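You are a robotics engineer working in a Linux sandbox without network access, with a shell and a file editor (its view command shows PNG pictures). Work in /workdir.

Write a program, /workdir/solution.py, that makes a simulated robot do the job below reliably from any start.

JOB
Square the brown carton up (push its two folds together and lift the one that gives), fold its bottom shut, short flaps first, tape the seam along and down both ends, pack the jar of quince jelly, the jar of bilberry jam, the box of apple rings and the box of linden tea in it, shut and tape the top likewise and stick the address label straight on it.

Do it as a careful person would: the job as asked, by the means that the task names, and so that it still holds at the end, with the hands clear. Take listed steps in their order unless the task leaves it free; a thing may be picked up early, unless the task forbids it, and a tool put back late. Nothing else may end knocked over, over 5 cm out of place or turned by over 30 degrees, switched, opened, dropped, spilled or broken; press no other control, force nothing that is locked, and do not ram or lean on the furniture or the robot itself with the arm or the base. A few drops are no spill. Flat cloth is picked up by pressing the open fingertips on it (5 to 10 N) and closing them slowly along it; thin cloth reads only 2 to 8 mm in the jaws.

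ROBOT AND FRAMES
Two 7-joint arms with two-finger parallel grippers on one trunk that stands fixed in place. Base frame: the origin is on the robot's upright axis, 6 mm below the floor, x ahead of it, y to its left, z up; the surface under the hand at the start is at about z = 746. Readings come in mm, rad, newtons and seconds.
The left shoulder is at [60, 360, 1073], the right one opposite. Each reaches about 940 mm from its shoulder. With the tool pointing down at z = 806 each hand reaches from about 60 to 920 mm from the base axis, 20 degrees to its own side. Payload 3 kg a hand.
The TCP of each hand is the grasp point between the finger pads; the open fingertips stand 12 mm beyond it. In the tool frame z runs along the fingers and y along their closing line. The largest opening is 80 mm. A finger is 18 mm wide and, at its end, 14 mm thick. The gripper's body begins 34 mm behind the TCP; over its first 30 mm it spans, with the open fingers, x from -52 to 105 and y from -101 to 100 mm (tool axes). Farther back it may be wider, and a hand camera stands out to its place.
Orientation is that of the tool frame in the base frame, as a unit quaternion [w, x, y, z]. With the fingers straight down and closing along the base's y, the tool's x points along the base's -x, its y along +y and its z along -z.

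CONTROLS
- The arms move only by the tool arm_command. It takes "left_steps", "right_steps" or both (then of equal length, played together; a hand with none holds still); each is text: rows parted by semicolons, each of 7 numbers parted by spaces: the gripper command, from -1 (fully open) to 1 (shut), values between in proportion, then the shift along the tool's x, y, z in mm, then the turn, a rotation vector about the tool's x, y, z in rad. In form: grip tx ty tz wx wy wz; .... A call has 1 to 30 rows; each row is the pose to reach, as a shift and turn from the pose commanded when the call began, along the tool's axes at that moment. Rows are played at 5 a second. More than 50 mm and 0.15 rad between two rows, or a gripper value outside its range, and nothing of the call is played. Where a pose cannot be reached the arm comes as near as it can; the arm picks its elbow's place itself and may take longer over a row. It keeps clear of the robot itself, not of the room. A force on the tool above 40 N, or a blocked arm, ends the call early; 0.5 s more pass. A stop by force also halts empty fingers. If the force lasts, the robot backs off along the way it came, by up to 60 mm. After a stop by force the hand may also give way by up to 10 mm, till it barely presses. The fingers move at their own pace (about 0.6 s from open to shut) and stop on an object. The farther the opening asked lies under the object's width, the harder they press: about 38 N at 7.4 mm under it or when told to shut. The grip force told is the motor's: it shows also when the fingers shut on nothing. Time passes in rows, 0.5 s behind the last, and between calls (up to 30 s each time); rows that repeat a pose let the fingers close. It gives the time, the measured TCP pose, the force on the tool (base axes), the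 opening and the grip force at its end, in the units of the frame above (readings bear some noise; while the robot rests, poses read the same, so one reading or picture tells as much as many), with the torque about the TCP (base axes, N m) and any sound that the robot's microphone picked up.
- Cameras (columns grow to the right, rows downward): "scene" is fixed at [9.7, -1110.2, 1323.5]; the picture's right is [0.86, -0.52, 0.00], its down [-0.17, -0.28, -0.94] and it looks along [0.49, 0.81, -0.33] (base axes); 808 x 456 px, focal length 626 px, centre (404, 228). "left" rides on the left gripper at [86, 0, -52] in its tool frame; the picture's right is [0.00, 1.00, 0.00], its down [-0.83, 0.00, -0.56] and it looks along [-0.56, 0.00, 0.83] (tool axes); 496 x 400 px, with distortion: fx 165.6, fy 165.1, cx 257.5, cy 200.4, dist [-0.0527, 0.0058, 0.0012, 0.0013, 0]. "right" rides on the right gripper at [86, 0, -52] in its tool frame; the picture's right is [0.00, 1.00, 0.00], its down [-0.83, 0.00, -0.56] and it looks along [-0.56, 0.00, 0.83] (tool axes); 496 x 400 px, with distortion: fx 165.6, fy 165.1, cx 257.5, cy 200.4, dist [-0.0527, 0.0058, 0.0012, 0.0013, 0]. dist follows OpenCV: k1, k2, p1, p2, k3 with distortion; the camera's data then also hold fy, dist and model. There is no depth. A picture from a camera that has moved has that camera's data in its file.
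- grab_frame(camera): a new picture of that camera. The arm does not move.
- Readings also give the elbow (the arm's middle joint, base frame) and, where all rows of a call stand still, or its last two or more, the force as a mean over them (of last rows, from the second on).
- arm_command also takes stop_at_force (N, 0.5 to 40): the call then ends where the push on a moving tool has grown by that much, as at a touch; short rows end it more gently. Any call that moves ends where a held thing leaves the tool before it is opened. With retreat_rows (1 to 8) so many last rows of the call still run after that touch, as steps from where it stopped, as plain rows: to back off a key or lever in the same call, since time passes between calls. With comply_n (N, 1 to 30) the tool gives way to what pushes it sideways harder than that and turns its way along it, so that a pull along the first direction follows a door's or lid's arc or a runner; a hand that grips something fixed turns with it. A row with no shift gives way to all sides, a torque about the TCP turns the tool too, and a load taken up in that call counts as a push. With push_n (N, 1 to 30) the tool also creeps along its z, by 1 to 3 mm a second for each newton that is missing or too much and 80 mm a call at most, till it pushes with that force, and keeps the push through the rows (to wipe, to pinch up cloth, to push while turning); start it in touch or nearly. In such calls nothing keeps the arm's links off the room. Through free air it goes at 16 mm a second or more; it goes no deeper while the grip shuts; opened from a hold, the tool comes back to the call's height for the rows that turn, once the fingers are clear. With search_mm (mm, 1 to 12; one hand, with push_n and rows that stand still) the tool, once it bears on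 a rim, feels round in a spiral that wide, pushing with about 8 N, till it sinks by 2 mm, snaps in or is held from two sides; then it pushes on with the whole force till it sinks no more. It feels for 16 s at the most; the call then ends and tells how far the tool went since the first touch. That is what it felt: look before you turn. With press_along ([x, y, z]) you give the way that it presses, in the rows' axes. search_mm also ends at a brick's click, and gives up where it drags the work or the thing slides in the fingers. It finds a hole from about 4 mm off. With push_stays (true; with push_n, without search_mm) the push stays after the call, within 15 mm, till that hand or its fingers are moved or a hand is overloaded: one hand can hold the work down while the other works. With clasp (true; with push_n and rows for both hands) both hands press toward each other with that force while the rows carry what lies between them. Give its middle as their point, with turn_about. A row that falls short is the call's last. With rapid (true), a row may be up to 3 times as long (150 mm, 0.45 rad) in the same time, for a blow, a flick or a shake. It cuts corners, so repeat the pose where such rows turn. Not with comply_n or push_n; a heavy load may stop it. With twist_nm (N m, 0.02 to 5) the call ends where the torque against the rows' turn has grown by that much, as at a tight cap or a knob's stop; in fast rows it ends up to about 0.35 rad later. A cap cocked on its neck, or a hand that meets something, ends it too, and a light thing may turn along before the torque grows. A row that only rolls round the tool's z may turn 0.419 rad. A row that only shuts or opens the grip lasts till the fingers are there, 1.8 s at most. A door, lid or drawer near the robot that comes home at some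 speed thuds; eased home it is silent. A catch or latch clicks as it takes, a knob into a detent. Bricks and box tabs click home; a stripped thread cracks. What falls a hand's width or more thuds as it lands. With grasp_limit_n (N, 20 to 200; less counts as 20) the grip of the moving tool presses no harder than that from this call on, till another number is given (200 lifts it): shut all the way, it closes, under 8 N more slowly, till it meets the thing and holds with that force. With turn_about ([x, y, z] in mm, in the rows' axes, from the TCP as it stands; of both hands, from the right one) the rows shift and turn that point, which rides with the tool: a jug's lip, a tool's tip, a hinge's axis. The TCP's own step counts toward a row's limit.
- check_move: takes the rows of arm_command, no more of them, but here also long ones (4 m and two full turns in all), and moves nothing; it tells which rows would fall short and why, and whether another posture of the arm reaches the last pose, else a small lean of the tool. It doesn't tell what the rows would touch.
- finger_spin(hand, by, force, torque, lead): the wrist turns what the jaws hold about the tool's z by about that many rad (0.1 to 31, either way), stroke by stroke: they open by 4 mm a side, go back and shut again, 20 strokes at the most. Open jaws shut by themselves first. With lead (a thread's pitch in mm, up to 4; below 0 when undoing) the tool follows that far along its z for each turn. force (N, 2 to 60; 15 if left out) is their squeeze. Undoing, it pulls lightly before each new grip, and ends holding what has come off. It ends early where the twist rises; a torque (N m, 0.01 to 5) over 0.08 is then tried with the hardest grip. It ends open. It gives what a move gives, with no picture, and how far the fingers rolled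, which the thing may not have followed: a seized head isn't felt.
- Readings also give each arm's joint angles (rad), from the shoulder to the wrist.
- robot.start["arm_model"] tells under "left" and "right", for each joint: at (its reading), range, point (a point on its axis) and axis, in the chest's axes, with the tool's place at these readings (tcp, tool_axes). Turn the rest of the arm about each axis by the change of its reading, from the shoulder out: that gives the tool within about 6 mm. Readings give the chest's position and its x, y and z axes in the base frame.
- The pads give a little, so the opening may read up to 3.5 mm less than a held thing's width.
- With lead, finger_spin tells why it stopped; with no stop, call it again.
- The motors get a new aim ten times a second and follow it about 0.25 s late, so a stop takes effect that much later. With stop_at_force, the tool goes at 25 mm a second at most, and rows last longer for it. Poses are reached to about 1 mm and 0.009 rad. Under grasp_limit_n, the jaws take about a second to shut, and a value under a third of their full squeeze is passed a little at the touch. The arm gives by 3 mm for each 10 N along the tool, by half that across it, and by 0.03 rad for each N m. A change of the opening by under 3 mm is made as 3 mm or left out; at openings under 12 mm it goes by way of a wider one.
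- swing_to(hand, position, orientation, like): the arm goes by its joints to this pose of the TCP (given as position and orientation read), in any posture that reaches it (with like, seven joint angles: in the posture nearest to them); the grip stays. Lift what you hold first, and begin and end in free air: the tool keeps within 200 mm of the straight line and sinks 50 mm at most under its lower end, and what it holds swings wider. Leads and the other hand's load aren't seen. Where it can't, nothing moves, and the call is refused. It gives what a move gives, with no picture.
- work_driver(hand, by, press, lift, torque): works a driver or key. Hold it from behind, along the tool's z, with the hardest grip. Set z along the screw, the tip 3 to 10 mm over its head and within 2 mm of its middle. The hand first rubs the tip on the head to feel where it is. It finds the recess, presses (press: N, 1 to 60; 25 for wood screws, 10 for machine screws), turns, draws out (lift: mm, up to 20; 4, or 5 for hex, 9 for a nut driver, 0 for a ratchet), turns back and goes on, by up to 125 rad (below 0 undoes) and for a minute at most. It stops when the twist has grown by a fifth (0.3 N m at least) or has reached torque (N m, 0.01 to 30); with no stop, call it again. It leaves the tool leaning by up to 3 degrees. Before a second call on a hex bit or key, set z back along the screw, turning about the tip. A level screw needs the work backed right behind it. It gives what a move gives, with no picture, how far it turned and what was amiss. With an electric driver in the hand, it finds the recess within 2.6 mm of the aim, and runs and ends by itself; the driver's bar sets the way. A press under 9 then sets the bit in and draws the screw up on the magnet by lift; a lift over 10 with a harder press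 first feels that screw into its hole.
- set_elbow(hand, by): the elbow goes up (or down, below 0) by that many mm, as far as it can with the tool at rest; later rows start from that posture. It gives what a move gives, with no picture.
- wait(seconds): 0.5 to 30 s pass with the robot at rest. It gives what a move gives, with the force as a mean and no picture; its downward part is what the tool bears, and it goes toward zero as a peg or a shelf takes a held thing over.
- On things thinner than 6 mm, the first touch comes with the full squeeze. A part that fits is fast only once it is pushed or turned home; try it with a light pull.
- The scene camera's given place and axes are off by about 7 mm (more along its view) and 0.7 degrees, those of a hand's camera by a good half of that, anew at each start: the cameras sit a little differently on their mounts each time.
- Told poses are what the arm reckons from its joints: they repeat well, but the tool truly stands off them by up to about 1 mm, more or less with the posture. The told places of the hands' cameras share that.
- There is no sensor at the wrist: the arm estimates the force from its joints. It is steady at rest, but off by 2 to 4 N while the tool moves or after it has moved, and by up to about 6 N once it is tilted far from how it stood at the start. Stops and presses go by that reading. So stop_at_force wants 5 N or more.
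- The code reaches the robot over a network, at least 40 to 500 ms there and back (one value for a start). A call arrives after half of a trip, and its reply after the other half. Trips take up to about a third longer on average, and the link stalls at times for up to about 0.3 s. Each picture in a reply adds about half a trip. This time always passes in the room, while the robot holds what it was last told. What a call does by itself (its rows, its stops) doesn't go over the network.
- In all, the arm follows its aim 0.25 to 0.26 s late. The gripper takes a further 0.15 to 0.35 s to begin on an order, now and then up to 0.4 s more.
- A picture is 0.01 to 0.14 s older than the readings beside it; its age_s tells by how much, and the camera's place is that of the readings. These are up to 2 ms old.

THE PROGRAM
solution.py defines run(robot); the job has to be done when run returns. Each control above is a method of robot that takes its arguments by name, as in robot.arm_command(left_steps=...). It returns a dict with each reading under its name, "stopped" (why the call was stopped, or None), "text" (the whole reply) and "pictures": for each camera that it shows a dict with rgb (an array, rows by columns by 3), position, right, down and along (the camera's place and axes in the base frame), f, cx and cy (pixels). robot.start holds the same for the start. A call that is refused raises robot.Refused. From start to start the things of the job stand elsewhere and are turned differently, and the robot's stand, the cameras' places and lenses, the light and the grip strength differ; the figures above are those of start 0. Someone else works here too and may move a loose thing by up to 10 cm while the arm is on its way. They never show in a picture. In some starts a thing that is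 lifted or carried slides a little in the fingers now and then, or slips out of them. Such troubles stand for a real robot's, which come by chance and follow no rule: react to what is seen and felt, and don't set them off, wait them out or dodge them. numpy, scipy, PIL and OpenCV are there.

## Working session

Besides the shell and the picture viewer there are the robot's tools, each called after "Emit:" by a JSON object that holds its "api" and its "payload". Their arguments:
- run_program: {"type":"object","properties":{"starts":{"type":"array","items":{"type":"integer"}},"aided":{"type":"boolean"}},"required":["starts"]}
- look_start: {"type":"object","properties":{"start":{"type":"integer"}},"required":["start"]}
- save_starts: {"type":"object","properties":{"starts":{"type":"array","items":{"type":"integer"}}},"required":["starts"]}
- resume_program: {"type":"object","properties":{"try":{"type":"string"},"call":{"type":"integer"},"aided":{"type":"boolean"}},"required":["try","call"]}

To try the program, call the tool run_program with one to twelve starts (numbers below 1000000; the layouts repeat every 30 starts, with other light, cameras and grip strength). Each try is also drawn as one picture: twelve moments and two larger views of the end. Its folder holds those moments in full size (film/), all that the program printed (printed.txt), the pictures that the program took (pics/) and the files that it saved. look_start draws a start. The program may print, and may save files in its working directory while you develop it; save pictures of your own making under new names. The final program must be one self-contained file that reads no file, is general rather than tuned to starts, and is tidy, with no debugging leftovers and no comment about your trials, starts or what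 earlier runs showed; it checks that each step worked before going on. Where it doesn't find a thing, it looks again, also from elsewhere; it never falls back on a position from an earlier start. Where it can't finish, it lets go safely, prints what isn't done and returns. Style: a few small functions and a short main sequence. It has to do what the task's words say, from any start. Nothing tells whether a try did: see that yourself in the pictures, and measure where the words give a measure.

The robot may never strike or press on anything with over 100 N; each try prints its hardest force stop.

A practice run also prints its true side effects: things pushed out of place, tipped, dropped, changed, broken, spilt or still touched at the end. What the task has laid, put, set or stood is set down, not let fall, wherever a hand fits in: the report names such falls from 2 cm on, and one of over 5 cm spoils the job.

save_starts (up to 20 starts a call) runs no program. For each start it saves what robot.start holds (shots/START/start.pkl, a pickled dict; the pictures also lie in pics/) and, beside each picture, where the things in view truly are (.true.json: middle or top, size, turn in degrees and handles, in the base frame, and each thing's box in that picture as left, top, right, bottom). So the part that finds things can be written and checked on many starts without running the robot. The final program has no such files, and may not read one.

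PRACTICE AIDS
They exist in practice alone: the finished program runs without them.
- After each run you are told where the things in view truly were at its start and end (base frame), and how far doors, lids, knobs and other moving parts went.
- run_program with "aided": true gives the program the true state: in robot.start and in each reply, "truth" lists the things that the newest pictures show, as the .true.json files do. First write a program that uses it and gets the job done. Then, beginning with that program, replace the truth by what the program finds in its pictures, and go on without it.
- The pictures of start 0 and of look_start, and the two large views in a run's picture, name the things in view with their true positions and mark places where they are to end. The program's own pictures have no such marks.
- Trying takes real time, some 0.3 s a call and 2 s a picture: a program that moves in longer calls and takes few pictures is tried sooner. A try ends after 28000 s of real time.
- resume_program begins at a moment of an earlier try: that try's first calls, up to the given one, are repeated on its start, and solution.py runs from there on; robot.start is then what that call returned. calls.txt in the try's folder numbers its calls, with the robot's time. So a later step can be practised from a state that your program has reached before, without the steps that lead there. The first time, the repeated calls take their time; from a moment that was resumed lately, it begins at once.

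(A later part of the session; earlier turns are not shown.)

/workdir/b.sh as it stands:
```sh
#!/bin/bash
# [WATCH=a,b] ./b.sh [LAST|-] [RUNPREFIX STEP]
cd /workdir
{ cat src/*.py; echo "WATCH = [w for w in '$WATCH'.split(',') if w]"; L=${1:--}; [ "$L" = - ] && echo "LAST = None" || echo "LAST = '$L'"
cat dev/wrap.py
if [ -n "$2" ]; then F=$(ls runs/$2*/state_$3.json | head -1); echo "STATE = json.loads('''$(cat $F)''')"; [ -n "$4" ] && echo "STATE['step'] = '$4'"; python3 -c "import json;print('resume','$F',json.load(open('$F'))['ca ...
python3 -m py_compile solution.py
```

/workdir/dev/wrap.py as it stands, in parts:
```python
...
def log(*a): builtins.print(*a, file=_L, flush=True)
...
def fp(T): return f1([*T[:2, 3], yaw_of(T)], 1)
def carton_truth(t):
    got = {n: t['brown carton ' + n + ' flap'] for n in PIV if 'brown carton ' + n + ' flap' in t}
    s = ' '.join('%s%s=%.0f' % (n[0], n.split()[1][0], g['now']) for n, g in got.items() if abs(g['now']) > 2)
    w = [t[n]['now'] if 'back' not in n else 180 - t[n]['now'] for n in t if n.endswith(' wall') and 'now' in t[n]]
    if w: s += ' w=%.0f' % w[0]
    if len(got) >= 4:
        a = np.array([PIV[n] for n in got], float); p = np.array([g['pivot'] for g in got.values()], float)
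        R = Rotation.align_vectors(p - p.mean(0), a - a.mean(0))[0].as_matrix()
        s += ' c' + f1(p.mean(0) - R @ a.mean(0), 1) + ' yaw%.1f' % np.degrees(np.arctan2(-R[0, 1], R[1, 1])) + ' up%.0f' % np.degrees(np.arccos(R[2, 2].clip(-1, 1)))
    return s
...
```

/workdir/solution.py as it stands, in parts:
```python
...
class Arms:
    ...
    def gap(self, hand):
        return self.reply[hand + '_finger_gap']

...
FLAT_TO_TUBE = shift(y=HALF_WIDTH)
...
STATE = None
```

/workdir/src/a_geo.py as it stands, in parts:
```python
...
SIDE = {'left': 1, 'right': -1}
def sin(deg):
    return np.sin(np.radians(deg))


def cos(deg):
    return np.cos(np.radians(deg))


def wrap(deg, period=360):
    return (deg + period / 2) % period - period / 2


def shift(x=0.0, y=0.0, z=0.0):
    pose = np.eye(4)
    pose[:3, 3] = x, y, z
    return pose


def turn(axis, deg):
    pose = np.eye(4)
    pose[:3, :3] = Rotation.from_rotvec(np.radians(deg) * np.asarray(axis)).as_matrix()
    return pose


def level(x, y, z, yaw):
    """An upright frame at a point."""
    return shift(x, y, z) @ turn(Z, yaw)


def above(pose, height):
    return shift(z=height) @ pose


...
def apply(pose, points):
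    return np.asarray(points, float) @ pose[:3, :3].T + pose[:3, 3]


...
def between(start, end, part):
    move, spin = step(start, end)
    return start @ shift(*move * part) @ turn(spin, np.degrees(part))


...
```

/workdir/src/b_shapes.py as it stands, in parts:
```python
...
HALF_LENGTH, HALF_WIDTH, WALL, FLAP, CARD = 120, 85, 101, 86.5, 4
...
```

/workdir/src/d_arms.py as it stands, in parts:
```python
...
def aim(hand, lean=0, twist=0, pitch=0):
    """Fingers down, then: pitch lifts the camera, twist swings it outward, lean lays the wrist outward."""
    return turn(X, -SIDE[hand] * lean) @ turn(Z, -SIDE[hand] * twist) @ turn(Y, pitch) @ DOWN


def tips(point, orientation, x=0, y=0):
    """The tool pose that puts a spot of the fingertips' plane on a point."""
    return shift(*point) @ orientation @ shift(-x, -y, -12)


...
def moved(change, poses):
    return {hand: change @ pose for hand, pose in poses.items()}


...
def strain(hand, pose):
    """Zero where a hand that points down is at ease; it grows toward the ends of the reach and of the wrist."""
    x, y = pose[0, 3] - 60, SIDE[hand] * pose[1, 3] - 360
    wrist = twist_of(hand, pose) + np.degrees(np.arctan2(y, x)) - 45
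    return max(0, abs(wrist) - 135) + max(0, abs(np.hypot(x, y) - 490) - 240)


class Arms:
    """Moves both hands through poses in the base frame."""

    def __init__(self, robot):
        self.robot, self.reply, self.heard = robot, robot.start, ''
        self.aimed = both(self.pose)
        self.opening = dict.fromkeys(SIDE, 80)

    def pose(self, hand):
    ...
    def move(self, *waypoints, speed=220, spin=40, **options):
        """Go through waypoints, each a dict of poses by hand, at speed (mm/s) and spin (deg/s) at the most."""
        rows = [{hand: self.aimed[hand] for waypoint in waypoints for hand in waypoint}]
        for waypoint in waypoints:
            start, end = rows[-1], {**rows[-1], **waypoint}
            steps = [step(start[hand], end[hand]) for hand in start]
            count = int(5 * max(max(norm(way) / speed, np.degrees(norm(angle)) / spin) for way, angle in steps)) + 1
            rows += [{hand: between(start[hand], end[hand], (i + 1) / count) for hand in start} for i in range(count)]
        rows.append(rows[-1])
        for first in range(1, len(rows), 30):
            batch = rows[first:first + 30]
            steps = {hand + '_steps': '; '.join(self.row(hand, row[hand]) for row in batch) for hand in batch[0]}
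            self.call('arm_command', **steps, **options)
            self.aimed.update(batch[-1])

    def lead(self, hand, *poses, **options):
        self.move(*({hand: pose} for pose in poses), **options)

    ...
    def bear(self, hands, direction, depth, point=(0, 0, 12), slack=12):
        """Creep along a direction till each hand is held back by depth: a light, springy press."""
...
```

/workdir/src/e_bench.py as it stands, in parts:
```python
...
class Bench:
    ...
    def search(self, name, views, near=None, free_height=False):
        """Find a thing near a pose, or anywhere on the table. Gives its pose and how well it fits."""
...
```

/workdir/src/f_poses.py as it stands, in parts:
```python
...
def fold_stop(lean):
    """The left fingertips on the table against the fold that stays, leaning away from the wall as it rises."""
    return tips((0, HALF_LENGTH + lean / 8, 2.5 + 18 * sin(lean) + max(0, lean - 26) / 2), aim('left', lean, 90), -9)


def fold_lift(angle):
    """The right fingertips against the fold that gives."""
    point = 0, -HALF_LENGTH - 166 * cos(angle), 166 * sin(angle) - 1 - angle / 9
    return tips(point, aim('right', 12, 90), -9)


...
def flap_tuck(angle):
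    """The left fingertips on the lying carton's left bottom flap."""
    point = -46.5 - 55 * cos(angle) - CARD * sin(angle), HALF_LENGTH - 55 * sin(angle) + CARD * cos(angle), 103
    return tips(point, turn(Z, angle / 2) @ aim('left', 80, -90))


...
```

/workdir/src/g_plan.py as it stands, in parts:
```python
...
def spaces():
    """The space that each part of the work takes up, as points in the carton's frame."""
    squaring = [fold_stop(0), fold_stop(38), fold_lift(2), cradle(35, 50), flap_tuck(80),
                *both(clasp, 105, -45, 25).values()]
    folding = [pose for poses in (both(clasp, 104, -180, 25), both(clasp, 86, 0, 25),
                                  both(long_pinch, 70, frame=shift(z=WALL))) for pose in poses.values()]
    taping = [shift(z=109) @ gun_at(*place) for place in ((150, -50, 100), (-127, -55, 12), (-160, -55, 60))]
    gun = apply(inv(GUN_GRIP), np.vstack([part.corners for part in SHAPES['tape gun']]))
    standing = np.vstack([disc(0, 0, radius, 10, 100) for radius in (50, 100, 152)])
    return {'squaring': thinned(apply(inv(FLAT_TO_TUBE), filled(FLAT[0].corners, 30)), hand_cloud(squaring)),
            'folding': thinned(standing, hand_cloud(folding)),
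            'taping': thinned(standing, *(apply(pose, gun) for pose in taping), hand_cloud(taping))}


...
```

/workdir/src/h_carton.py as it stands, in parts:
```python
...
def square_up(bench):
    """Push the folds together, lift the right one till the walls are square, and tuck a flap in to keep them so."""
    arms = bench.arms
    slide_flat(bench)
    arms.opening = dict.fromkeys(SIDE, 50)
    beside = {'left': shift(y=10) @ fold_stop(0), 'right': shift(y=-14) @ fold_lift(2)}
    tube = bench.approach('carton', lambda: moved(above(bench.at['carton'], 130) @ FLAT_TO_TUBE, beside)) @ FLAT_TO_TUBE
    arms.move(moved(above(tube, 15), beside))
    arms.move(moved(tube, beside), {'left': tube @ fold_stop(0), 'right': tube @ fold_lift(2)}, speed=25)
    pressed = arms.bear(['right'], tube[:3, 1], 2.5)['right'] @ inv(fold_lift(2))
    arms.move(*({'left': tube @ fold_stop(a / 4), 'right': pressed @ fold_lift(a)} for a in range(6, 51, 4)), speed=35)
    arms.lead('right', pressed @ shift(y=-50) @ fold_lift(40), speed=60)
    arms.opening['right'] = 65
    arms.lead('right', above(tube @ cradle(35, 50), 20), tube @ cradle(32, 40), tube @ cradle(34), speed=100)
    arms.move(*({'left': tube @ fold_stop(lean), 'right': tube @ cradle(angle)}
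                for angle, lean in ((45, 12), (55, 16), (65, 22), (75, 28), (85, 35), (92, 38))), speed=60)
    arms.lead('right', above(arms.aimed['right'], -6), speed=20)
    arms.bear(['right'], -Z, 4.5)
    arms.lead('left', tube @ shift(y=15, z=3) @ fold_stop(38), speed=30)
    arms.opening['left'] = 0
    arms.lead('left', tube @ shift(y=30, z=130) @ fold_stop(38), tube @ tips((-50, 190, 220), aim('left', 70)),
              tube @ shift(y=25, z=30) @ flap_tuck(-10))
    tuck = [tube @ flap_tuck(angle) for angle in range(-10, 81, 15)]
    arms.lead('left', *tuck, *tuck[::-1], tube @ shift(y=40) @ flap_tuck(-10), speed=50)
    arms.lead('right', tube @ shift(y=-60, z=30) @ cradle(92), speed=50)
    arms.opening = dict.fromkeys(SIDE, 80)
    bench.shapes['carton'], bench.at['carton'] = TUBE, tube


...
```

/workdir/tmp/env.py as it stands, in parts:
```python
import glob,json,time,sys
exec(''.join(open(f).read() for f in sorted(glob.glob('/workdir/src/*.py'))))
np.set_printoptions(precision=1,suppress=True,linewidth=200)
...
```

```bash
cd /workdir; for d in runs/037*; do echo $d; cut -c1-260 $d/log.txt | head -120; done
```

```text
runs/037_start1
===== survey call 0 t 0.0
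top 740.8 [740.0] apple rings(336.0,-309.0,-15.0) linden tea(547.5,176.1,66.3) quince jelly(420.5,256.9,6.6) bilberry jam(478.6,-363.3,-1.9) feeder(605.9,295.0,4.6) tape gun(486.2,-540.3,-2.7) leaflet(699.2,-274.0,-8.8) carton(512.2,-89.9,-4.1)
===== make_room call 20 t 23.1
[24] 49s approach>travel:763 L(420,257,873) e(-0,-0,0) F(-1,-2,0) g80 
   [26] in_place quince jelly True (0.80) (420.6,257.4,13.1) true (420,257,771,8,0)
[27] 52s park>carry>take:768 L(420,258,798) e(-0,0,-0) F(-2,-0,1) g64 
[28] 55s carry>take>grip:769 L(421,257,798) e(-0,-0,0) F(-2,0,1) g43 
[29] 61s deliver>travel:808 L(500,460,813) e(0,0,-0) F(-1,-1,-0) g43 
[30] 62s park>carry>deliver:809 L(500,460,798) e(-0,-0,0) F(-3,-1,-1) g43 
[31] 64s carry>deliver>grip:810 L(500,460,798) e(0,0,-0) F(-4,-1,-0) g63 
[32] 66s park>carry>deliver:811 L(500,460,873) e(0,0,0) F(-3,-1,1) g63 
   [33] in_place quince jelly True (0.71) (500.2,460.5,14.8) true (500,460,772,8,0)
[37] 74s approach>travel:763 R(478,-363,873) e(-0,-0,0) F(-1,2,-1) g80 
   [39] in_place bilberry jam True (0.81) (477.9,-363.6,-7.8) true (479,-364,771,-35,0)
[40] 78s park>carry>take:768 R(478,-364,798) e(-0,-0,0) F(-1,1,-1) g64 
[41] 81s carry>take>grip:769 R(478,-364,798) e(-0,-0,0) F(-1,1,-1) g43 
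[42] 87s deliver>travel:808 R(340,-440,813) e(-0,-0,0) F(-0,2,-2) g43 
[43] 89s park>carry>deliver:809 R(340,-440,798) e(0,-0,1) F(0,1,-2) g43 
[44] 91s carry>deliver>grip:810 R(340,-440,798) e(0,-0,0) F(0,1,0) g63 
[45] 93s park>carry>deliver:811 R(340,-440,808) e(0,0,0) F(0,1,-0) g63 ## right hand out of reach, approached as far as the arm can: row 1 (row 1: joint 4 at its end (1 is at the shoulder); short by 27.0 mm and 0.0 rad)
   q [[0.176, -0.396, -0.007, 2.484, -0.002, 1.058, 0.166], [1.391, -0.035, -1.766, 3.032, -0.304, 0.11, -0.461]]
FAILED make_room a pose was out of reach
END  w=2 c(508.1,-121.8,781.4) yaw-6.6 up96
runs/037_start2
===== survey call 0 t 0.0
top 748.7 [750.0] apple rings(373.6,-290.0,73.7) linden tea(571.1,311.7,42.1) quince jelly(389.2,207.8,5.0) bilberry jam(659.8,-277.0,9.1) feeder(674.5,151.3,23.7) tape gun(616.5,-494.7,-2.5) leaflet(809.0,-122.2,-3.2) carton(558.5,-67.4,91.9)
===== make_room call 20 t 20.8
[24] 46s approach>travel:763 L(389,207,881) e(-0,-0,0) F(-1,0,1) g80 
   [26] in_place quince jelly True (0.88) (385.8,204.1,11.6) true (386,203,781,-160,0)
[27] 49s park>carry>take:768 L(386,204,806) e(0,-0,-0) F(0,1,1) g64 
[28] 52s carry>take>grip:769 L(386,204,806) e(0,-0,-0) F(0,0,1) g44 
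[29] 58s deliver>travel:808 L(520,500,821) e(0,-0,0) F(-1,2,-1) g44 
[30] 60s park>carry>deliver:809 L(520,500,806) e(0,-0,0) F(-1,0,-0) g44 
[31] 62s carry>deliver>grip:810 L(520,500,806) e(0,-0,0) F(-1,0,1) g64 
[32] 63s park>carry>deliver:811 L(520,500,881) e(0,-0,0) F(0,1,-0) g64 
   [33] in_place quince jelly True (0.82) (520.3,499.9,9.1) true (521,500,781,-160,0)
[37] 72s approach>travel:763 R(660,-277,881) e(-0,-0,0) F(1,-0,1) g80 
   [39] in_place bilberry jam True (0.82) (659.4,-277.2,10.6) true (660,-278,781,-91,0)
[40] 75s park>carry>take:768 R(659,-277,806) e(-0,-0,-0) F(0,1,3) g64 
[41] 78s carry>take>grip:769 R(659,-277,806) e(-0,-0,-0) F(1,1,2) g43 
[42] 83s deliver>travel:808 R(700,-340,821) e(0,0,0) F(-0,0,0) g43 
[43] 84s park>carry>deliver:809 R(700,-340,806) e(-0,0,-0) F(1,-0,-0) g43 
[44] 86s carry>deliver>grip:810 R(700,-340,806) e(-0,0,0) F(1,-0,2) g63 
[45] 88s park>carry>deliver:811 R(700,-340,881) e(0,0,0) F(1,1,1) g63 
   [46] in_place bilberry jam True (0.85) (699.8,-340.1,10.5) true (700,-340,781,-91,0)
[50] 98s approach>travel:763 R(373,-290,858) e(-0,-0,-0) F(0,-1,2) g80 
   [52] in_place apple rings True (0.99) (373.3,-289.7,73.3) true (373,-291,770,74,0)
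[53] 101s park>carry>take:768 R(374,-290,784) e(0,0,-0) F(-0,0,2) g72 
[54] 104s carry>take>grip:769 R(374,-290,784) e(0,0,0) F(-1,0,3) g51 
[55] 109s deliver>travel:808 R(380,-440,799) e(0,-0,0) F(-1,0,0) g51 
[56] 111s park>carry>deliver:809 R(380,-440,784) e(-0,0,0) F(-0,1,1) g51 
[57] 113s carry>deliver>grip:810 R(380,-440,784) e(-0,0,0) F(-0,1,1) g71 
[58] 115s park>carry>deliver:811 R(380,-440,859) e(-0,-0,-0) F(2,0,-0) g71 
   [59] in_place apple rings True (0.99) (379.3,-440.0,73.2) true (379,-441,770,73,0)
squaring(470.0,40.0,0.0) room 27 folding(490.0,10.0,0.0) room 25 taping(490.0,50.0,2.0) room 25
===== square_up call 59 t 114.9
   [64] locate carton (0.75,0.72) (553.0,-64.9,91.7) true  w=2 c(542.0,-68.6,746.4) yaw101.7 up76
[65] 129s slide_flat>travel:841 L(478,8,923) e(-0,0,-0) F(-0,1,2) g0 R(628,-137,923) e(0,0,-0) F(1,1,2) g0 
   [67] in_place carton True (0.73) (550.3,-67.0,91.6) true  w=2 c(550.1,-70.9,768.5) yaw82.0 up105
[68] 132s square_up>slide_flat:843 L(478,7,785) e(-0,-0,-0) F(0,0,1) g0 R(627,-137,785) e(-0,0,-0) F(1,-0,1) g0 
      pic 69  w=2 c(550.1,-70.9,768.5) yaw82.0 up105
[70] 134s square_up>slide_flat:844 L(479,7,776) e(1,0,2) F(-1,1,6) g0 R(627,-136,776) e(-0,1,3) F(-2,-1,8) g0 
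      pic 71  w=2 c(550.2,-70.9,768.5) yaw82.0 up105
[72] 136s square_up>slide_flat>bear:845 L(479,7,775) e(1,0,3) F(-2,2,8) g0 R(627,-136,776) e(-0,1,3) F(-2,-1,8) g0 
      pic 73  w=2 c(550.5,-70.9,768.5) yaw82.1 up105
[74] 142s square_up>slide_flat:846 L(545,27,776) e(1,-0,3) F(-3,2,8) g0 R(397,-119,776) e(1,-1,3) F(5,-2,10) g0 
      pic 75  w=2 c(467.7,-46.1,768.5) yaw-6.8 up105
[76] 143s square_up>slide_flat:847 L(544,27,802) e(-1,0,-0) F(1,0,0) g0 R(396,-117,803) e(0,1,-0) F(1,-0,1) g0 
      pic 77  w=2 c(467.3,-46.1,768.5) yaw-6.9 up105
   [82] locate carton (0.11,0.70) (469.5,-47.6,3.7) true  w=2 c(474.3,-80.8,790.6) yaw5.3 up84
[83] 161s approach>travel:858 L(455,176,893) e(-0,0,-0) F(-0,1,1) g50 R(484,-273,893) e(-0,-0,-0) F(1,-1,1) g50 
   [85] in_place carton True (0.52) (469.6,-49.4,3.5) true  w=2 c(471.5,-73.5,786.0) yaw3.0 up90
[86] 163s square_up:859 L(456,174,778) e(-0,0,-0) F(0,-0,2) g50 R(483,-275,778) e(-0,0,-0) F(2,1,2) g50 
      pic 87  w=2 c(470.2,-49.7,756.5) yaw-8.7 up125
[88] 166s square_up:860 L(456,166,763) e(-0,1,0) F(2,5,0) g50 R(482,-263,764) e(-0,-2,0) F(2,-4,1) g50 
      pic 89  w=2 c(468.6,-23.7,727.0) yaw3.3 up90
[90] 167s square_up>bear:861 R(483,-263,764) e(0,-2,0) F(2,-5,2) g50 
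      pic 91  w=2 c(468.6,-23.7,727.0) yaw3.3 up90
[92] 174s square_up:862 L(456,168,765) e(-1,0,-0) F(-1,4,-1) g50 R(478,-202,880) e(-0,-0,1) F(1,-5,2) g50 
      pic 93  w=52 c(467.9,-16.9,823.4) yaw2.3 up96
[94] 176s square_up:863 R(484,-271,860) e(0,0,-0) F(1,0,2) g50 
      pic 95  w=10 c(468.1,-24.3,734.7) yaw3.4 up90
[96] 181s square_up:865 R(478,-188,856) e(-0,-0,-1) F(4,-1,3) g65 
      pic 97  w=10 c(470.9,-71.7,801.3) yaw3.4 up90
[98] 185s square_up:866 L(456,174,773) e(-0,-0,1) F(0,-0,1) g50 R(471,-69,914) e(-0,0,-0) F(4,-1,2) g65 
      pic 99  w=10 c(468.1,-25.5,804.6) yaw3.2 up90
[100] 187s square_up:868 R(471,-69,908) e(-0,0,-1) F(3,-0,1) g65 
      pic 101  w=10 c(468.1,-25.5,804.6) yaw3.2 up90
[102] 189s square_up>bear:869 R(470,-69,903) e(-0,0,0) F(3,-0,3) g65 
      pic 103  w=10 c(468.1,-25.5,804.6) yaw3.2 up90
[104] 191s square_up>bear:869 R(471,-69,899) e(-0,0,-0) F(4,-1,3) g65 
      pic 105  w=10 c(468.1,-25.5,804.6) yaw3.2 up90
[106] 192s square_up>bear:869 R(470,-69,894) e(-0,0,-0) F(4,-0,3) g65 
      pic 107  w=10 c(468.1,-25.5,804.6) yaw3.2 up90
[108] 194s square_up>bear:869 R(470,-69,889) e(-0,0,-1) F(5,-0,2) g65 
      pic 109  w=10 c(468.1,-25.5,804.6) yaw3.2 up90
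FAILED square_up there was nothing to press on
END  w=10 c(465.4,-43.9,781.2) yaw-11.1 up111
```

```bash
cd /workdir && cat > ed.py <<'EOF'
import glob,re
def sub(a,b,files=None):
    hits=[f for f in (files or glob.glob('/workdir/src/*.py')+['/workdir/dev/wrap.py']) if a in open(f).read()]
    assert len(hits)==1 and open(hits[0]).read().count(a)==1,('not unique',hits,a[:70])
    s=open(hits[0]).read(); open(hits[0],'w').write(s.replace(a,b))
def fn(name,new,indent=''):
    """replace (or delete) a whole def"""
    pat=re.compile(r'^%sdef %s\(.*?(?=^ {0,%d}\S|\Z)'%(indent,name,len(indent)),re.S|re.M)
    hits=[f for f in glob.glob('/workdir/src/*.py') if pat.search(open(f).read())]
    assert len(hits)==1,(name,hits)
    s=open(hits[0]).read(); m=pat.search(s); tail=m.group(0)[len(m.group(0).rstrip('\n')):]
    open(hits[0],'w').write(s[:m.start()]+(new.strip('\n')+tail if new.strip() else '')+s[m.end():])
def meth(name,new): fn(name,new,'    ')
EOF
python3 - <<'EOF'
from ed import *
fn('fold_lift','')
fn('cradle','''
def cradle(angle):
    """The open right hand at the fold that gives: one finger pushes and lifts it, the other comes to lie on top."""
    radius, lean = np.interp(angle, (20, 85), (166, 130)), np.interp(angle, (20, 75), (16, 45))
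    point = 0, -HALF_LENGTH - radius * cos(angle) - CARD * sin(angle), radius * sin(angle) + CARD * (1 - cos(angle))
    return tips(point, aim('right', lean), y=-32.5)
''')
sub("fold_lift(2), cradle(35, 50), flap_tuck(80)","shift(y=-14) @ cradle(2), flap_tuck(80)")
sub("""    arms.opening = dict.fromkeys(SIDE, 50)
    beside = {'left': shift(y=10) @ fold_stop(0), 'right': shift(y=-14) @ fold_lift(2)}""","""    arms.opening = {'left': 50, 'right': 65}
    beside = {'left': shift(y=10) @ fold_stop(0), 'right': shift(y=-14) @ cradle(2)}""")
s=open('src/h_carton.py').read()
a=s.index("    arms.move(moved(tube, beside), {"); b=s.index("    arms.lead('right', above(arms.aimed['right'], -6)")
open('src/h_carton.py','w').write(s[:a]+"""    arms.move(moved(tube, beside), {'left': tube @ fold_stop(0), 'right': tube @ cradle(2)}, speed=25)
    pressed = arms.bear(['right'], tube[:3, 1], 2.5)['right'] @ inv(cradle(2))
    arms.move(*({'left': tube @ fold_stop(np.interp(angle, (0, 50, 92), (0, 13, 38))),
                 'right': between(pressed, tube, angle / 92) @ cradle(angle)} for angle in range(4, 93, 4)), speed=45)
"""+s[b:])
sub("abs(np.hypot(x, y) - 490) - 240)","abs(np.hypot(x, y) - 530) - 200)")
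sub('''class Arms:''','''def eased(hand, pose):
    """A hand that points down close to its shoulder is tilted about the TCP, so that the elbow need not fold fully."""
    for _ in range(3 if pose[2, 2] < -.8 else 0):
        x, y, z = apply(pose, (0, 0, -207)) - (60, SIDE[hand] * 360, 1073)
        cramped = max(0, 228 - np.hypot(np.hypot(x, y) - 88, z))
        pose = pose @ turn(np.array([-y, x, 0]) / np.hypot(x, y) @ pose[:3, :3], cramped / 3.6)
    return pose


class Arms:''')
sub("""            rows += [{hand: between(start[hand], end[hand], (i + 1) / count) for hand in start} for i in range(count)]""","""            rows += [{hand: eased(hand, between(start[hand], end[hand], (i + 1) / count)) for hand in start}
                     for i in range(count)]""")
sub("    if len(got) >= 4:","""    if w and w[0] < 70:
        c = t.get('brown carton inside')
        if c and 'top' in c: s += ' flat' + fp(level(*c['top'], c['yaw'] + 90) @ shift(44.5, -85))
    elif len(got) >= 4:""")
EOF
cat > lg.sh <<'EOF'
#!/bin/bash
# ./lg.sh RUNPREFIX FROMSTEP [grep -v pattern]
for D in /workdir/runs/$1*; do echo "#### $(basename $D)"; sed -n "/^===== $2/,\$p" $D/log.txt | grep -vE "${3:-NOTHING}" | sed -z 's/ *\n      pic/ | p/g' | sed -E 's/^(\[[0-9]+\]) [0-9]+s ([a-z_]+>)*/\1 /; s/-0([,)])/0\1/g; s/ e\(-?[01],-?[01],-?[01]\) F\(-?[0-4],-?[0-4],-?[0-4]\)//g' | tr -s ' ' | cut -c1-${W:-250}; done
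EOF
WATCH=square_up,roll_over,fold_shut,crease ./b.sh
```

```text
(no output)
```

Emit:
{"api": "run_program", "payload": {"starts": [1,2], "aided": true}}

```text
start 1: the program ran to its end; ended at 209 s after 108 calls; force stops 1, the hardest at 62 N; side effects: parcel left is still touched; parcel right is still touched; picture: runs/038_start1/film.png
truly, at the start (base frame, mm): jar of quince jelly middle [420.0, 257.0, 771.0], turned 8.0 degrees; brown carton inside top [475.0, -2.0, 829.0], turned -94.0 degrees; jar of bilberry jam middle [479.0, -364.0, 771.0], turned -35.0 degrees; box of apple rings middle [337.0, -310.0, 760.0], turned -105.0 degrees; box of linden tea middle [548.0, 176.0, 758.0], turned -24.0 degrees; address label middle [606.0, 296.0, 816.0], turned -85.0 degrees; brown carton right wall middle [504.0, -210.0, 745.0], turned to 2.0 degrees (shut 90.0, open 0.0); brown carton back wall middle [507.0, -175.0, 752.0], turned to 178.0 degrees (shut 90.0, open 0.0); brown carton right bottom flap middle [414.0, -204.0, 745.0], turned to -0.0 degrees (shut 90.0, open 0.0); brown carton back bottom flap middle [413.0, -168.0, 752.0], turned to 0.0 degrees (shut 90.0, open 0.0); brown carton right top flap middle [594.0, -217.0, 745.0], turned to -0.0 degrees (shut 90.0, open 0.0); brown carton back top flap middle [600.0, -182.0, 752.0], turned to 0.0 degrees (shut 90.0, open 0.0); label feeder middle [632.0, 298.0, 778.0], turned -85.0 degrees; brown carton front bottom flap middle [426.0, 1.0, 742.0], turned to 0.0 degrees (shut 90.0, open 0.0); leaflet middle [794.0, -281.0, 873.0], turned -99.0 degrees; brown carton left bottom flap middle [432.0, 36.0, 749.0], turned to 0.0 degrees (shut 90.0, open 0.0)
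truly, at the end (base frame, mm): brown carton middle [475.0, 3.0, 785.0], turned -89.0 degrees; brown carton inside top [430.0, 34.0, 866.0], turned -89.0 degrees; jar of bilberry jam middle [720.0, -621.0, 772.0], turned -35.0 degrees; box of apple rings middle [343.0, -641.0, 760.0], turned -105.0 degrees; box of linden tea middle [758.0, 160.0, 758.0], turned -83.0 degrees; address label middle [606.0, 296.0, 816.0], turned -85.0 degrees; brown carton right wall middle [477.0, -186.0, 865.0], turned to 4.1 degrees (shut 90.0, open 0.0); brown carton back wall middle [477.0, -149.0, 862.0], turned to 175.9 degrees (shut 90.0, open 0.0); brown carton left wall middle [475.0, 40.0, 782.0], turned to 4.1 degrees (shut 90.0, open 0.0); brown carton right top flap middle [567.0, -185.0, 865.0], turned to 0.0 degrees (shut 90.0, open 0.0); brown carton right bottom flap middle [387.0, -186.0, 865.0], turned to 0.0 degrees (shut 90.0, open 0.0); brown carton back top flap middle [570.0, -148.0, 862.0], turned to 0.0 degrees (shut 90.0, open 0.0); brown carton back bottom flap middle [383.0, -150.0, 862.0], turned to 0.0 degrees (shut 90.0, open 0.0); brown carton left bottom flap middle [385.0, 39.0, 782.0], turned to 0.0 degrees (shut 90.0, open 0.0); brown carton left top flap middle [565.0, 41.0, 782.0], turned to 0.1 degrees (shut 90.0, open 0.0); brown carton front bottom flap middle [381.0, 3.0, 786.0], turned to 0.2 degrees (shut 90.0, open 0.0)
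truly, parts that move: brown carton right wall turns from 90 (shut) to 0 (open) degrees: 2 at the start, 2 to 4.1 on the way, 4.1 at the end; brown carton back wall turns from 90 (shut) to 0 (open) degrees: 178 at the start, 175.9 to 178 on the way, 175.9 at the end; brown carton right bottom flap turns from 90 (shut) to 0 (open) degrees: -0 at the start, -0 to -0 on the way, 0 at the end; brown carton back bottom flap turns from 90 (shut) to 0 (open) degrees: 0 at the start, 0 to 0 on the way, 0 at the end; brown carton right top flap turns from 90 (shut) to 0 (open) degrees: -0 at the start, -0 to -0 on the way, 0 at the end; brown carton back top flap turns from 90 (shut) to 0 (open) degrees: 0 at the start, 0 to 0 on the way, 0 at the end; brown carton front bottom flap turns from 90 (shut) to 0 (open) degrees: 0 at the start, 0 to 0.2 on the way, 0.2 at the end; brown carton left bottom flap turns from 90 (shut) to 0 (open) degrees: 0 at the start, 0 to 0 on the way, 0 at the end
FAILED square_up

start 2: the program ran to its end; ended at 85 s after 58 calls; force stops 0; side effects: jar of quince jelly was let fall 5 cm into its place; picture: runs/038_start2/film.png
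truly, at the start (base frame, mm): brown carton middle [469.0, -71.0, 752.0], turned 2.0 degrees; jar of quince jelly middle [386.0, 203.0, 781.0], turned -160.0 degrees; brown carton inside top [470.0, -115.0, 838.0], turned 2.0 degrees; jar of bilberry jam middle [660.0, -278.0, 781.0], turned -91.0 degrees; box of apple rings middle [373.0, -291.0, 770.0], turned -16.0 degrees; box of linden tea middle [572.0, 311.0, 768.0], turned -48.0 degrees; address label middle [675.0, 151.0, 825.0], turned -67.0 degrees; label feeder middle [698.0, 161.0, 787.0], turned -67.0 degrees; brown carton front bottom flap middle [472.0, -165.0, 752.0], turned to 0.0 degrees (shut 90.0, open 0.0); brown carton left bottom flap middle [437.0, -162.0, 758.0], turned to 0.0 degrees (shut 90.0, open 0.0); brown carton back bottom flap middle [642.0, -159.0, 761.0], turned to 0.0 degrees (shut 90.0, open 0.0); brown carton back top flap middle [636.0, 28.0, 761.0], turned to 0.0 degrees (shut 90.0, open 0.0); brown carton left wall middle [434.0, -72.0, 758.0], turned to 2.0 degrees (shut 90.0, open 0.0); brown carton right bottom flap middle [677.0, -154.0, 755.0], turned to -0.0 degrees (shut 90.0, open 0.0); brown carton back wall middle [639.0, -65.0, 761.0], turned to 178.0 degrees (shut 90.0, open 0.0); brown carton front top flap middle [466.0, 23.0, 752.0], turned to 0.0 degrees (shut 90.0, open 0.0)
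truly, at the end (base frame, mm): brown carton middle [469.0, -71.0, 752.0], turned 2.0 degrees; jar of quince jelly middle [394.0, 141.0, 776.0], turned -173.0 degrees; brown carton inside top [470.0, -115.0, 838.0], turned 2.0 degrees; jar of bilberry jam middle [660.0, -278.0, 781.0], turned -91.0 degrees; box of apple rings middle [373.0, -291.0, 770.0], turned -16.0 degrees; box of linden tea middle [572.0, 311.0, 768.0], turned -48.0 degrees; address label middle [675.0, 151.0, 825.0], turned -67.0 degrees; label feeder middle [698.0, 161.0, 787.0], turned -67.0 degrees; brown carton back bottom flap middle [642.0, -159.0, 761.0], turned to 0.0 degrees (shut 90.0, open 0.0); brown carton back wall middle [639.0, -65.0, 761.0], turned to 178.0 degrees (shut 90.0, open 0.0); brown carton right bottom flap middle [677.0, -154.0, 755.0], turned to -0.0 degrees (shut 90.0, open 0.0); brown carton back top flap middle [636.0, 28.0, 761.0], turned to 0.0 degrees (shut 90.0, open 0.0); brown carton front bottom flap middle [472.0, -165.0, 752.0], turned to 0.0 degrees (shut 90.0, open 0.0); brown carton left bottom flap middle [437.0, -162.0, 758.0], turned to 0.0 degrees (shut 90.0, open 0.0); brown carton left wall middle [434.0, -72.0, 758.0], turned to 2.0 degrees (shut 90.0, open 0.0); brown carton front top flap middle [466.0, 23.0, 752.0], turned to 0.0 degrees (shut 90.0, open 0.0)
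truly, parts that move: brown carton front bottom flap turns from 90 (shut) to 0 (open) degrees: 0 at the start, 0 to 0 on the way, 0 at the end; brown carton left bottom flap turns from 90 (shut) to 0 (open) degrees: 0 at the start, 0 to 0 on the way, 0 at the end; brown carton back bottom flap turns from 90 (shut) to 0 (open) degrees: 0 at the start, 0 to 0 on the way, 0 at the end; brown carton back top flap turns from 90 (shut) to 0 (open) degrees: 0 at the start, 0 to 0 on the way, 0 at the end; brown carton left wall turns from 90 (shut) to 0 (open) degrees: 2 at the start, 2 to 2 on the way, 2 at the end; brown carton right bottom flap turns from 90 (shut) to 0 (open) degrees: -0 at the start, -0 to -0 on the way, -0 at the end; brown carton back wall turns from 90 (shut) to 0 (open) degrees: 178 at the start, 178 to 178 on the way, 178 at the end; brown carton front top flap turns from 90 (shut) to 0 (open) degrees: 0 at the start, 0 to 0 on the way, 0 at the end
FAILED make_room
```

```bash
cd /workdir; ./lg.sh 038 square_up 'slide_flat'
```

```text
#### 038_start1
===== square_up call 72 t 151.5
 [77] locate carton (0.78,0.81) (511.6,-90.6,-3.8) true w=2 flat(513.5,-89.9,-4.0)
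 [80] in_place carton True (0.78) (512.0,-91.4,-4.2) true w=2 flat(513.5,-89.9,-4.0) | p 82 w=2 flat(513.5,-89.9,-4.0) | p 84 w=2 flat(512.5,-90.9,-4.0) | p 86 w=2 flat(513.5,-90.9,-4.0) | p 88 w=2 flat(513.5,-90.9,-4.0) | p 90 w=2 flat(474.5,-104.0,
 [97] locate carton (0.80,0.81) (474.4,-104.1,-0.2) true w=2 flat(474.5,-104.0,0.0)
[98] travel:863 L(475,120,885) g50 R(474,-291,896) g65 
 [100] in_place carton True (0.69) (474.2,-104.9,0.2) true w=2 flat(474.5,-104.0,0.0)
[101] square_up:864 L(473,119,770) g50 R(474,-292,782) g65 | p 102 w=2 flat(474.5,-104.0,0.0)
[103] square_up:865 L(474,110,755) g50 R(475,-280,767) e(0,-2,0) F(1,-2,0) g66 | p 104 w=2 flat(474.5,-103.0,0.0)
[105] square_up:867 L(475,130,755) g50 R(478,-209,902) g65 ## stopped in row 30 (right hand): the force on the tool passed its limit at 62 N (the readings are from after the stop); the commanded pose is now the measured one
 q [[-0.136, 0.565, 0.548, 2.499, 0.159, 0.045, -1.393], [0.216, 0.01, 0.003, 2.585, 1.059, 0.691, -0.675]]
FAILED square_up stopped in row 30 (right hand): the force on the tool passed its limit at 62 N (the readings are from after the stop); the commanded pose is now the measured one
END w=4 flat(476.0,-50.2,1.0)
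#### 038_start2
```

```bash
cd /workdir; ./lg.sh 038_start2 make_room | tail -22; rm -f tmp/m.png; python3 - <<'EOF'
import cv2,glob,numpy as np
k=lambda f:int(f.split('/')[-1].split('_')[0])
a=sorted(glob.glob('runs/038_start1/pics/*.png'),key=k)[-3:]; b=sorted(glob.glob('runs/038_start2/pics/*left.png'),key=k)
r=lambda f:cv2.resize(cv2.imread(f)[100:,250:692] if 'scene' in f else cv2.imread(f),(496,400))
cv2.imwrite('tmp/m.png',np.vstack([np.hstack([r(f) for f in a]),np.hstack([r(f) for f in (b[8],b[-8],b[-7])])]))
EOF
```

```text
#### 038_start2
===== make_room call 20 t 20.8
[24] travel:768 L(389,208,881) g80 
 [26] in_place quince jelly True (0.81) (385.4,204.2,9.0) true (386,203,781,-160,0)
[27] take:773 L(385,204,806) g64 
[28] grip:774 L(385,204,806) g44 
[29] travel:813 L(385,204,956) g36 ## stopped in row 4 (left hand): the held thing left the tool; the commanded pose is now the measured one
 q [[0.293, -0.391, 0.168, 2.805, 0.103, 0.728, 0.003], [0.134, -0.405, 0.031, 2.47, 0.017, 1.079, 0.155]]
 [55] locate quince jelly (0.00,0.25,0.00,0.22) (384.6,204.1,9.0) true (394,141,776,-173,90)
FAILED make_room the quince jelly is not to be seen
END w=2 flat(553.4,-67.6,92.0)
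```

View /workdir/tmp/m.png

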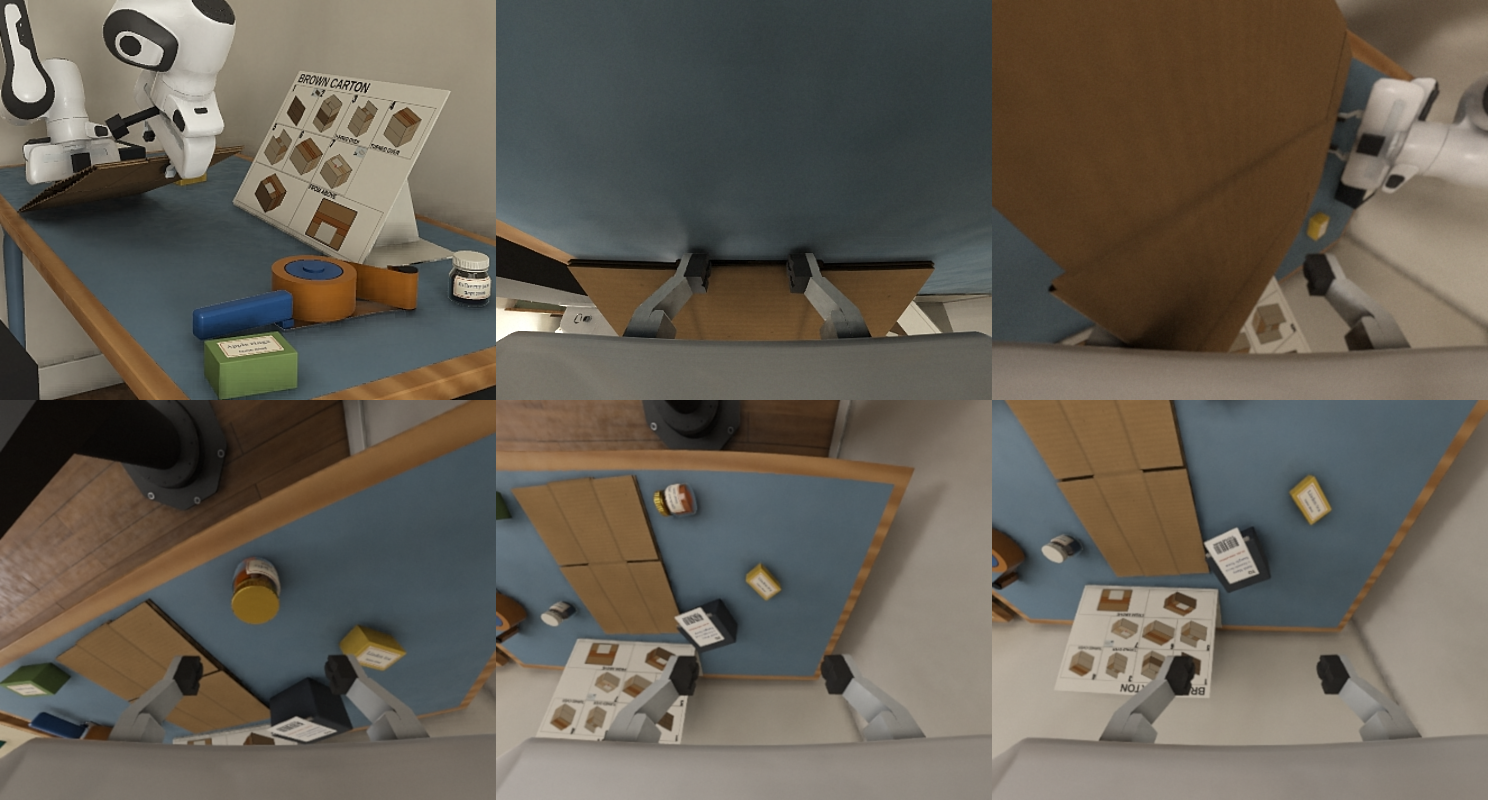

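```bash
cd /workdir && cat > x.sh <<'EOF'
#!/bin/bash
# ./x.sh dev/xN.py RUNPREFIX STEP [CALL]: run function trial(bench) from a saved state (CALL: resume elsewhere, arms as measured)
cd /workdir; ./b.sh - $2 $3 trial; { cat $1; echo "STEPS = [trial]"; [ -n "$4" ] && echo "STATE['arms'] = {}; STATE['calls'] = $4"; } >> solution.py; python3 -m py_compile solution.py
EOF
chmod +x x.sh; cat > dev/x1.py <<'EOF'
def trial(bench):
    arms = bench.arms; arms.opening = {'left': 50, 'right': 65}
    global report
    report = lambda a: None
    def w():
        arms.robot.grab_frame(camera='right'); t = arms.robot.fresh
        return [t[n]['now'] if 'back' not in n else round(180 - t[n]['now'], 1) for n in t if n.endswith(' wall') and 'now' in t[n]][:1]
    tube = level(474.5, -104, 740, 0) @ FLAT_TO_TUBE
    for zl, zr in ((3.5, 6), (3.5, 10.5)):
        L = lambda d: tube @ tips((0, 120 - d, zl), aim('left', 8, 90), -9)
        R = lambda d, z: tube @ tips((0, -290 + d, zr + z), aim('right', 18), y=-32.5)
        arms.move({'left': L(-8), 'right': R(-8, 0)}, {'left': L(3), 'right': R(3, 0)}, speed=25)
        for d, z in ((3, 0), (3, 6), (3, 15), (5, 20), (7, 22), (9, 24), (11, 26), (13, 28)):
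            arms.move({'left': L(d), 'right': R(d, z)}, speed=15); a = w()
            log(zl, zr, d, z, a, arms.reply['left_force'], arms.reply['right_force'], arms.gap('right'))
            if a and a[0] > 10: return
        arms.move({'left': L(3), 'right': R(3, 0)}, {'left': L(-8), 'right': R(-8, 0)}, speed=25); log(w())
EOF
./x.sh dev/x1.py 038_start1 square_up 102
```

```text
resume runs/038_start1/state_square_up.json 72
```

Emit:
{"api": "resume_program", "payload": {"try": "038_start1", "call": 102, "aided": true}}

```text
start 1: the program ran to its end; ended at 215 s after 18 calls; force stops 0; side effects: parcel is still touched; parcel right is still touched; parcel left is still touched; picture: runs/039_start1/film.png
truly, at the start (base frame, mm): jar of quince jelly middle [420.0, 257.0, 771.0], turned 8.0 degrees; brown carton inside top [475.0, -2.0, 829.0], turned -94.0 degrees; jar of bilberry jam middle [479.0, -364.0, 771.0], turned -35.0 degrees; box of apple rings middle [337.0, -310.0, 760.0], turned -105.0 degrees; box of linden tea middle [548.0, 176.0, 758.0], turned -24.0 degrees; address label middle [606.0, 296.0, 816.0], turned -85.0 degrees; brown carton right wall middle [504.0, -210.0, 745.0], turned to 2.0 degrees (shut 90.0, open 0.0); brown carton back wall middle [507.0, -175.0, 752.0], turned to 178.0 degrees (shut 90.0, open 0.0); brown carton right bottom flap middle [414.0, -204.0, 745.0], turned to -0.0 degrees (shut 90.0, open 0.0); brown carton back bottom flap middle [413.0, -168.0, 752.0], turned to 0.0 degrees (shut 90.0, open 0.0); brown carton right top flap middle [594.0, -217.0, 745.0], turned to -0.0 degrees (shut 90.0, open 0.0); brown carton back top flap middle [600.0, -182.0, 752.0], turned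 to 0.0 degrees (shut 90.0, open 0.0); label feeder middle [632.0, 298.0, 778.0], turned -85.0 degrees; brown carton front bottom flap middle [426.0, 1.0, 742.0], turned to 0.0 degrees (shut 90.0, open 0.0); leaflet middle [794.0, -281.0, 873.0], turned -99.0 degrees; brown carton left bottom flap middle [432.0, 36.0, 749.0], turned to 0.0 degrees (shut 90.0, open 0.0)
truly, at the end (base frame, mm): brown carton middle [473.0, -21.0, 742.0], turned -90.0 degrees; jar of quince jelly middle [498.0, 460.0, 772.0], turned 8.0 degrees; brown carton inside top [428.0, -21.0, 829.0], turned -90.0 degrees; jar of bilberry jam middle [720.0, -621.0, 772.0], turned -35.0 degrees; box of apple rings middle [343.0, -641.0, 760.0], turned -105.0 degrees; box of linden tea middle [758.0, 160.0, 758.0], turned -83.0 degrees; brown carton right wall middle [474.0, -225.0, 759.0], turned to 11.5 degrees (shut 90.0, open 0.0); brown carton back wall middle [474.0, -187.0, 780.0], turned to 168.5 degrees (shut 90.0, open 0.0); brown carton left wall middle [472.0, 16.0, 763.0], turned to 11.5 degrees (shut 90.0, open 0.0); brown carton right top flap middle [564.0, -224.0, 759.0], turned to -0.0 degrees (shut 90.0, open 0.0); brown carton right bottom flap middle [384.0, -225.0, 759.0], turned to -0.0 degrees (shut 90.0, open 0.0); brown carton left top flap middle [562.0, 17.0, 763.0], turned to 0.0 degrees (shut 90.0, open 0.0); brown carton back top flap middle [568.0, -187.0, 780.0], turned to 0.0 degrees (shut 90.0, open 0.0); brown carton left bottom flap middle [382.0, 16.0, 763.0], turned to 0.0 degrees (shut 90.0, open 0.0); brown carton back bottom flap middle [380.0, -188.0, 780.0], turned to 0.0 degrees (shut 90.0, open 0.0); brown carton front top flap middle [566.0, -20.0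, 742.0], turned to 0.0 degrees (shut 90.0, open 0.0)
truly, parts that move: brown carton right wall turns from 90 (shut) to 0 (open) degrees: 2 at the start, 2 to 11.5 on the way, 11.5 at the end; brown carton back wall turns from 90 (shut) to 0 (open) degrees: 178 at the start, 168.5 to 178 on the way, 168.5 at the end; brown carton right bottom flap turns from 90 (shut) to 0 (open) degrees: -0 at the start, -0 to -0 on the way, -0 at the end; brown carton back bottom flap turns from 90 (shut) to 0 (open) degrees: 0 at the start, 0 to 0 on the way, 0 at the end; brown carton right top flap turns from 90 (shut) to 0 (open) degrees: -0 at the start, -0 to -0 on the way, -0 at the end; brown carton back top flap turns from 90 (shut) to 0 (open) degrees: 0 at the start, 0 to 0 on the way, 0 at the end; brown carton front bottom flap turns from 90 (shut) to 0 (open) degrees: 0 at the start, 0 to 0 on the way, 0 at the end; brown carton left bottom flap turns from 90 (shut) to 0 (open) degrees: 0 at the start, 0 to 0 on the way, 0 at the end
```

```bash
cd /workdir; ./lg.sh 039 trial
```

```text
#### 039_start1
===== trial call 102 t 197.3
3.5 6 3 0 [2.0] [0.0, 6.2, 2.8] [1.6, -4.1, 0.7] 65.8
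3.5 6 3 6 [2.0] [0.0, 6.1, 2.8] [1.1, -3.5, 0.6] 65.8
3.5 6 3 15 [2.0] [-0.9, 6.7, 2.5] [1.1, -4.4, 0.3] 65.8
3.5 6 5 20 [2.0] [-0.7, 9.9, 2.7] [0.9, -7.0, 0.9] 66.1
3.5 6 7 22 [2.0] [-0.9, 13.5, 3.2] [1.1, -11.4, 0.2] 66.5
3.5 6 9 24 [2.0] [-1.0, 19.0, 4.4] [1.7, -15.7, 1.0] 67.0
3.5 6 11 26 [11.4] [-1.5, 23.0, 5.0] [1.5, -17.8, 2.0] 67.1
===== end call 117 t 212.8
END w=12 flat(472.5,-106.0,0.0)
```

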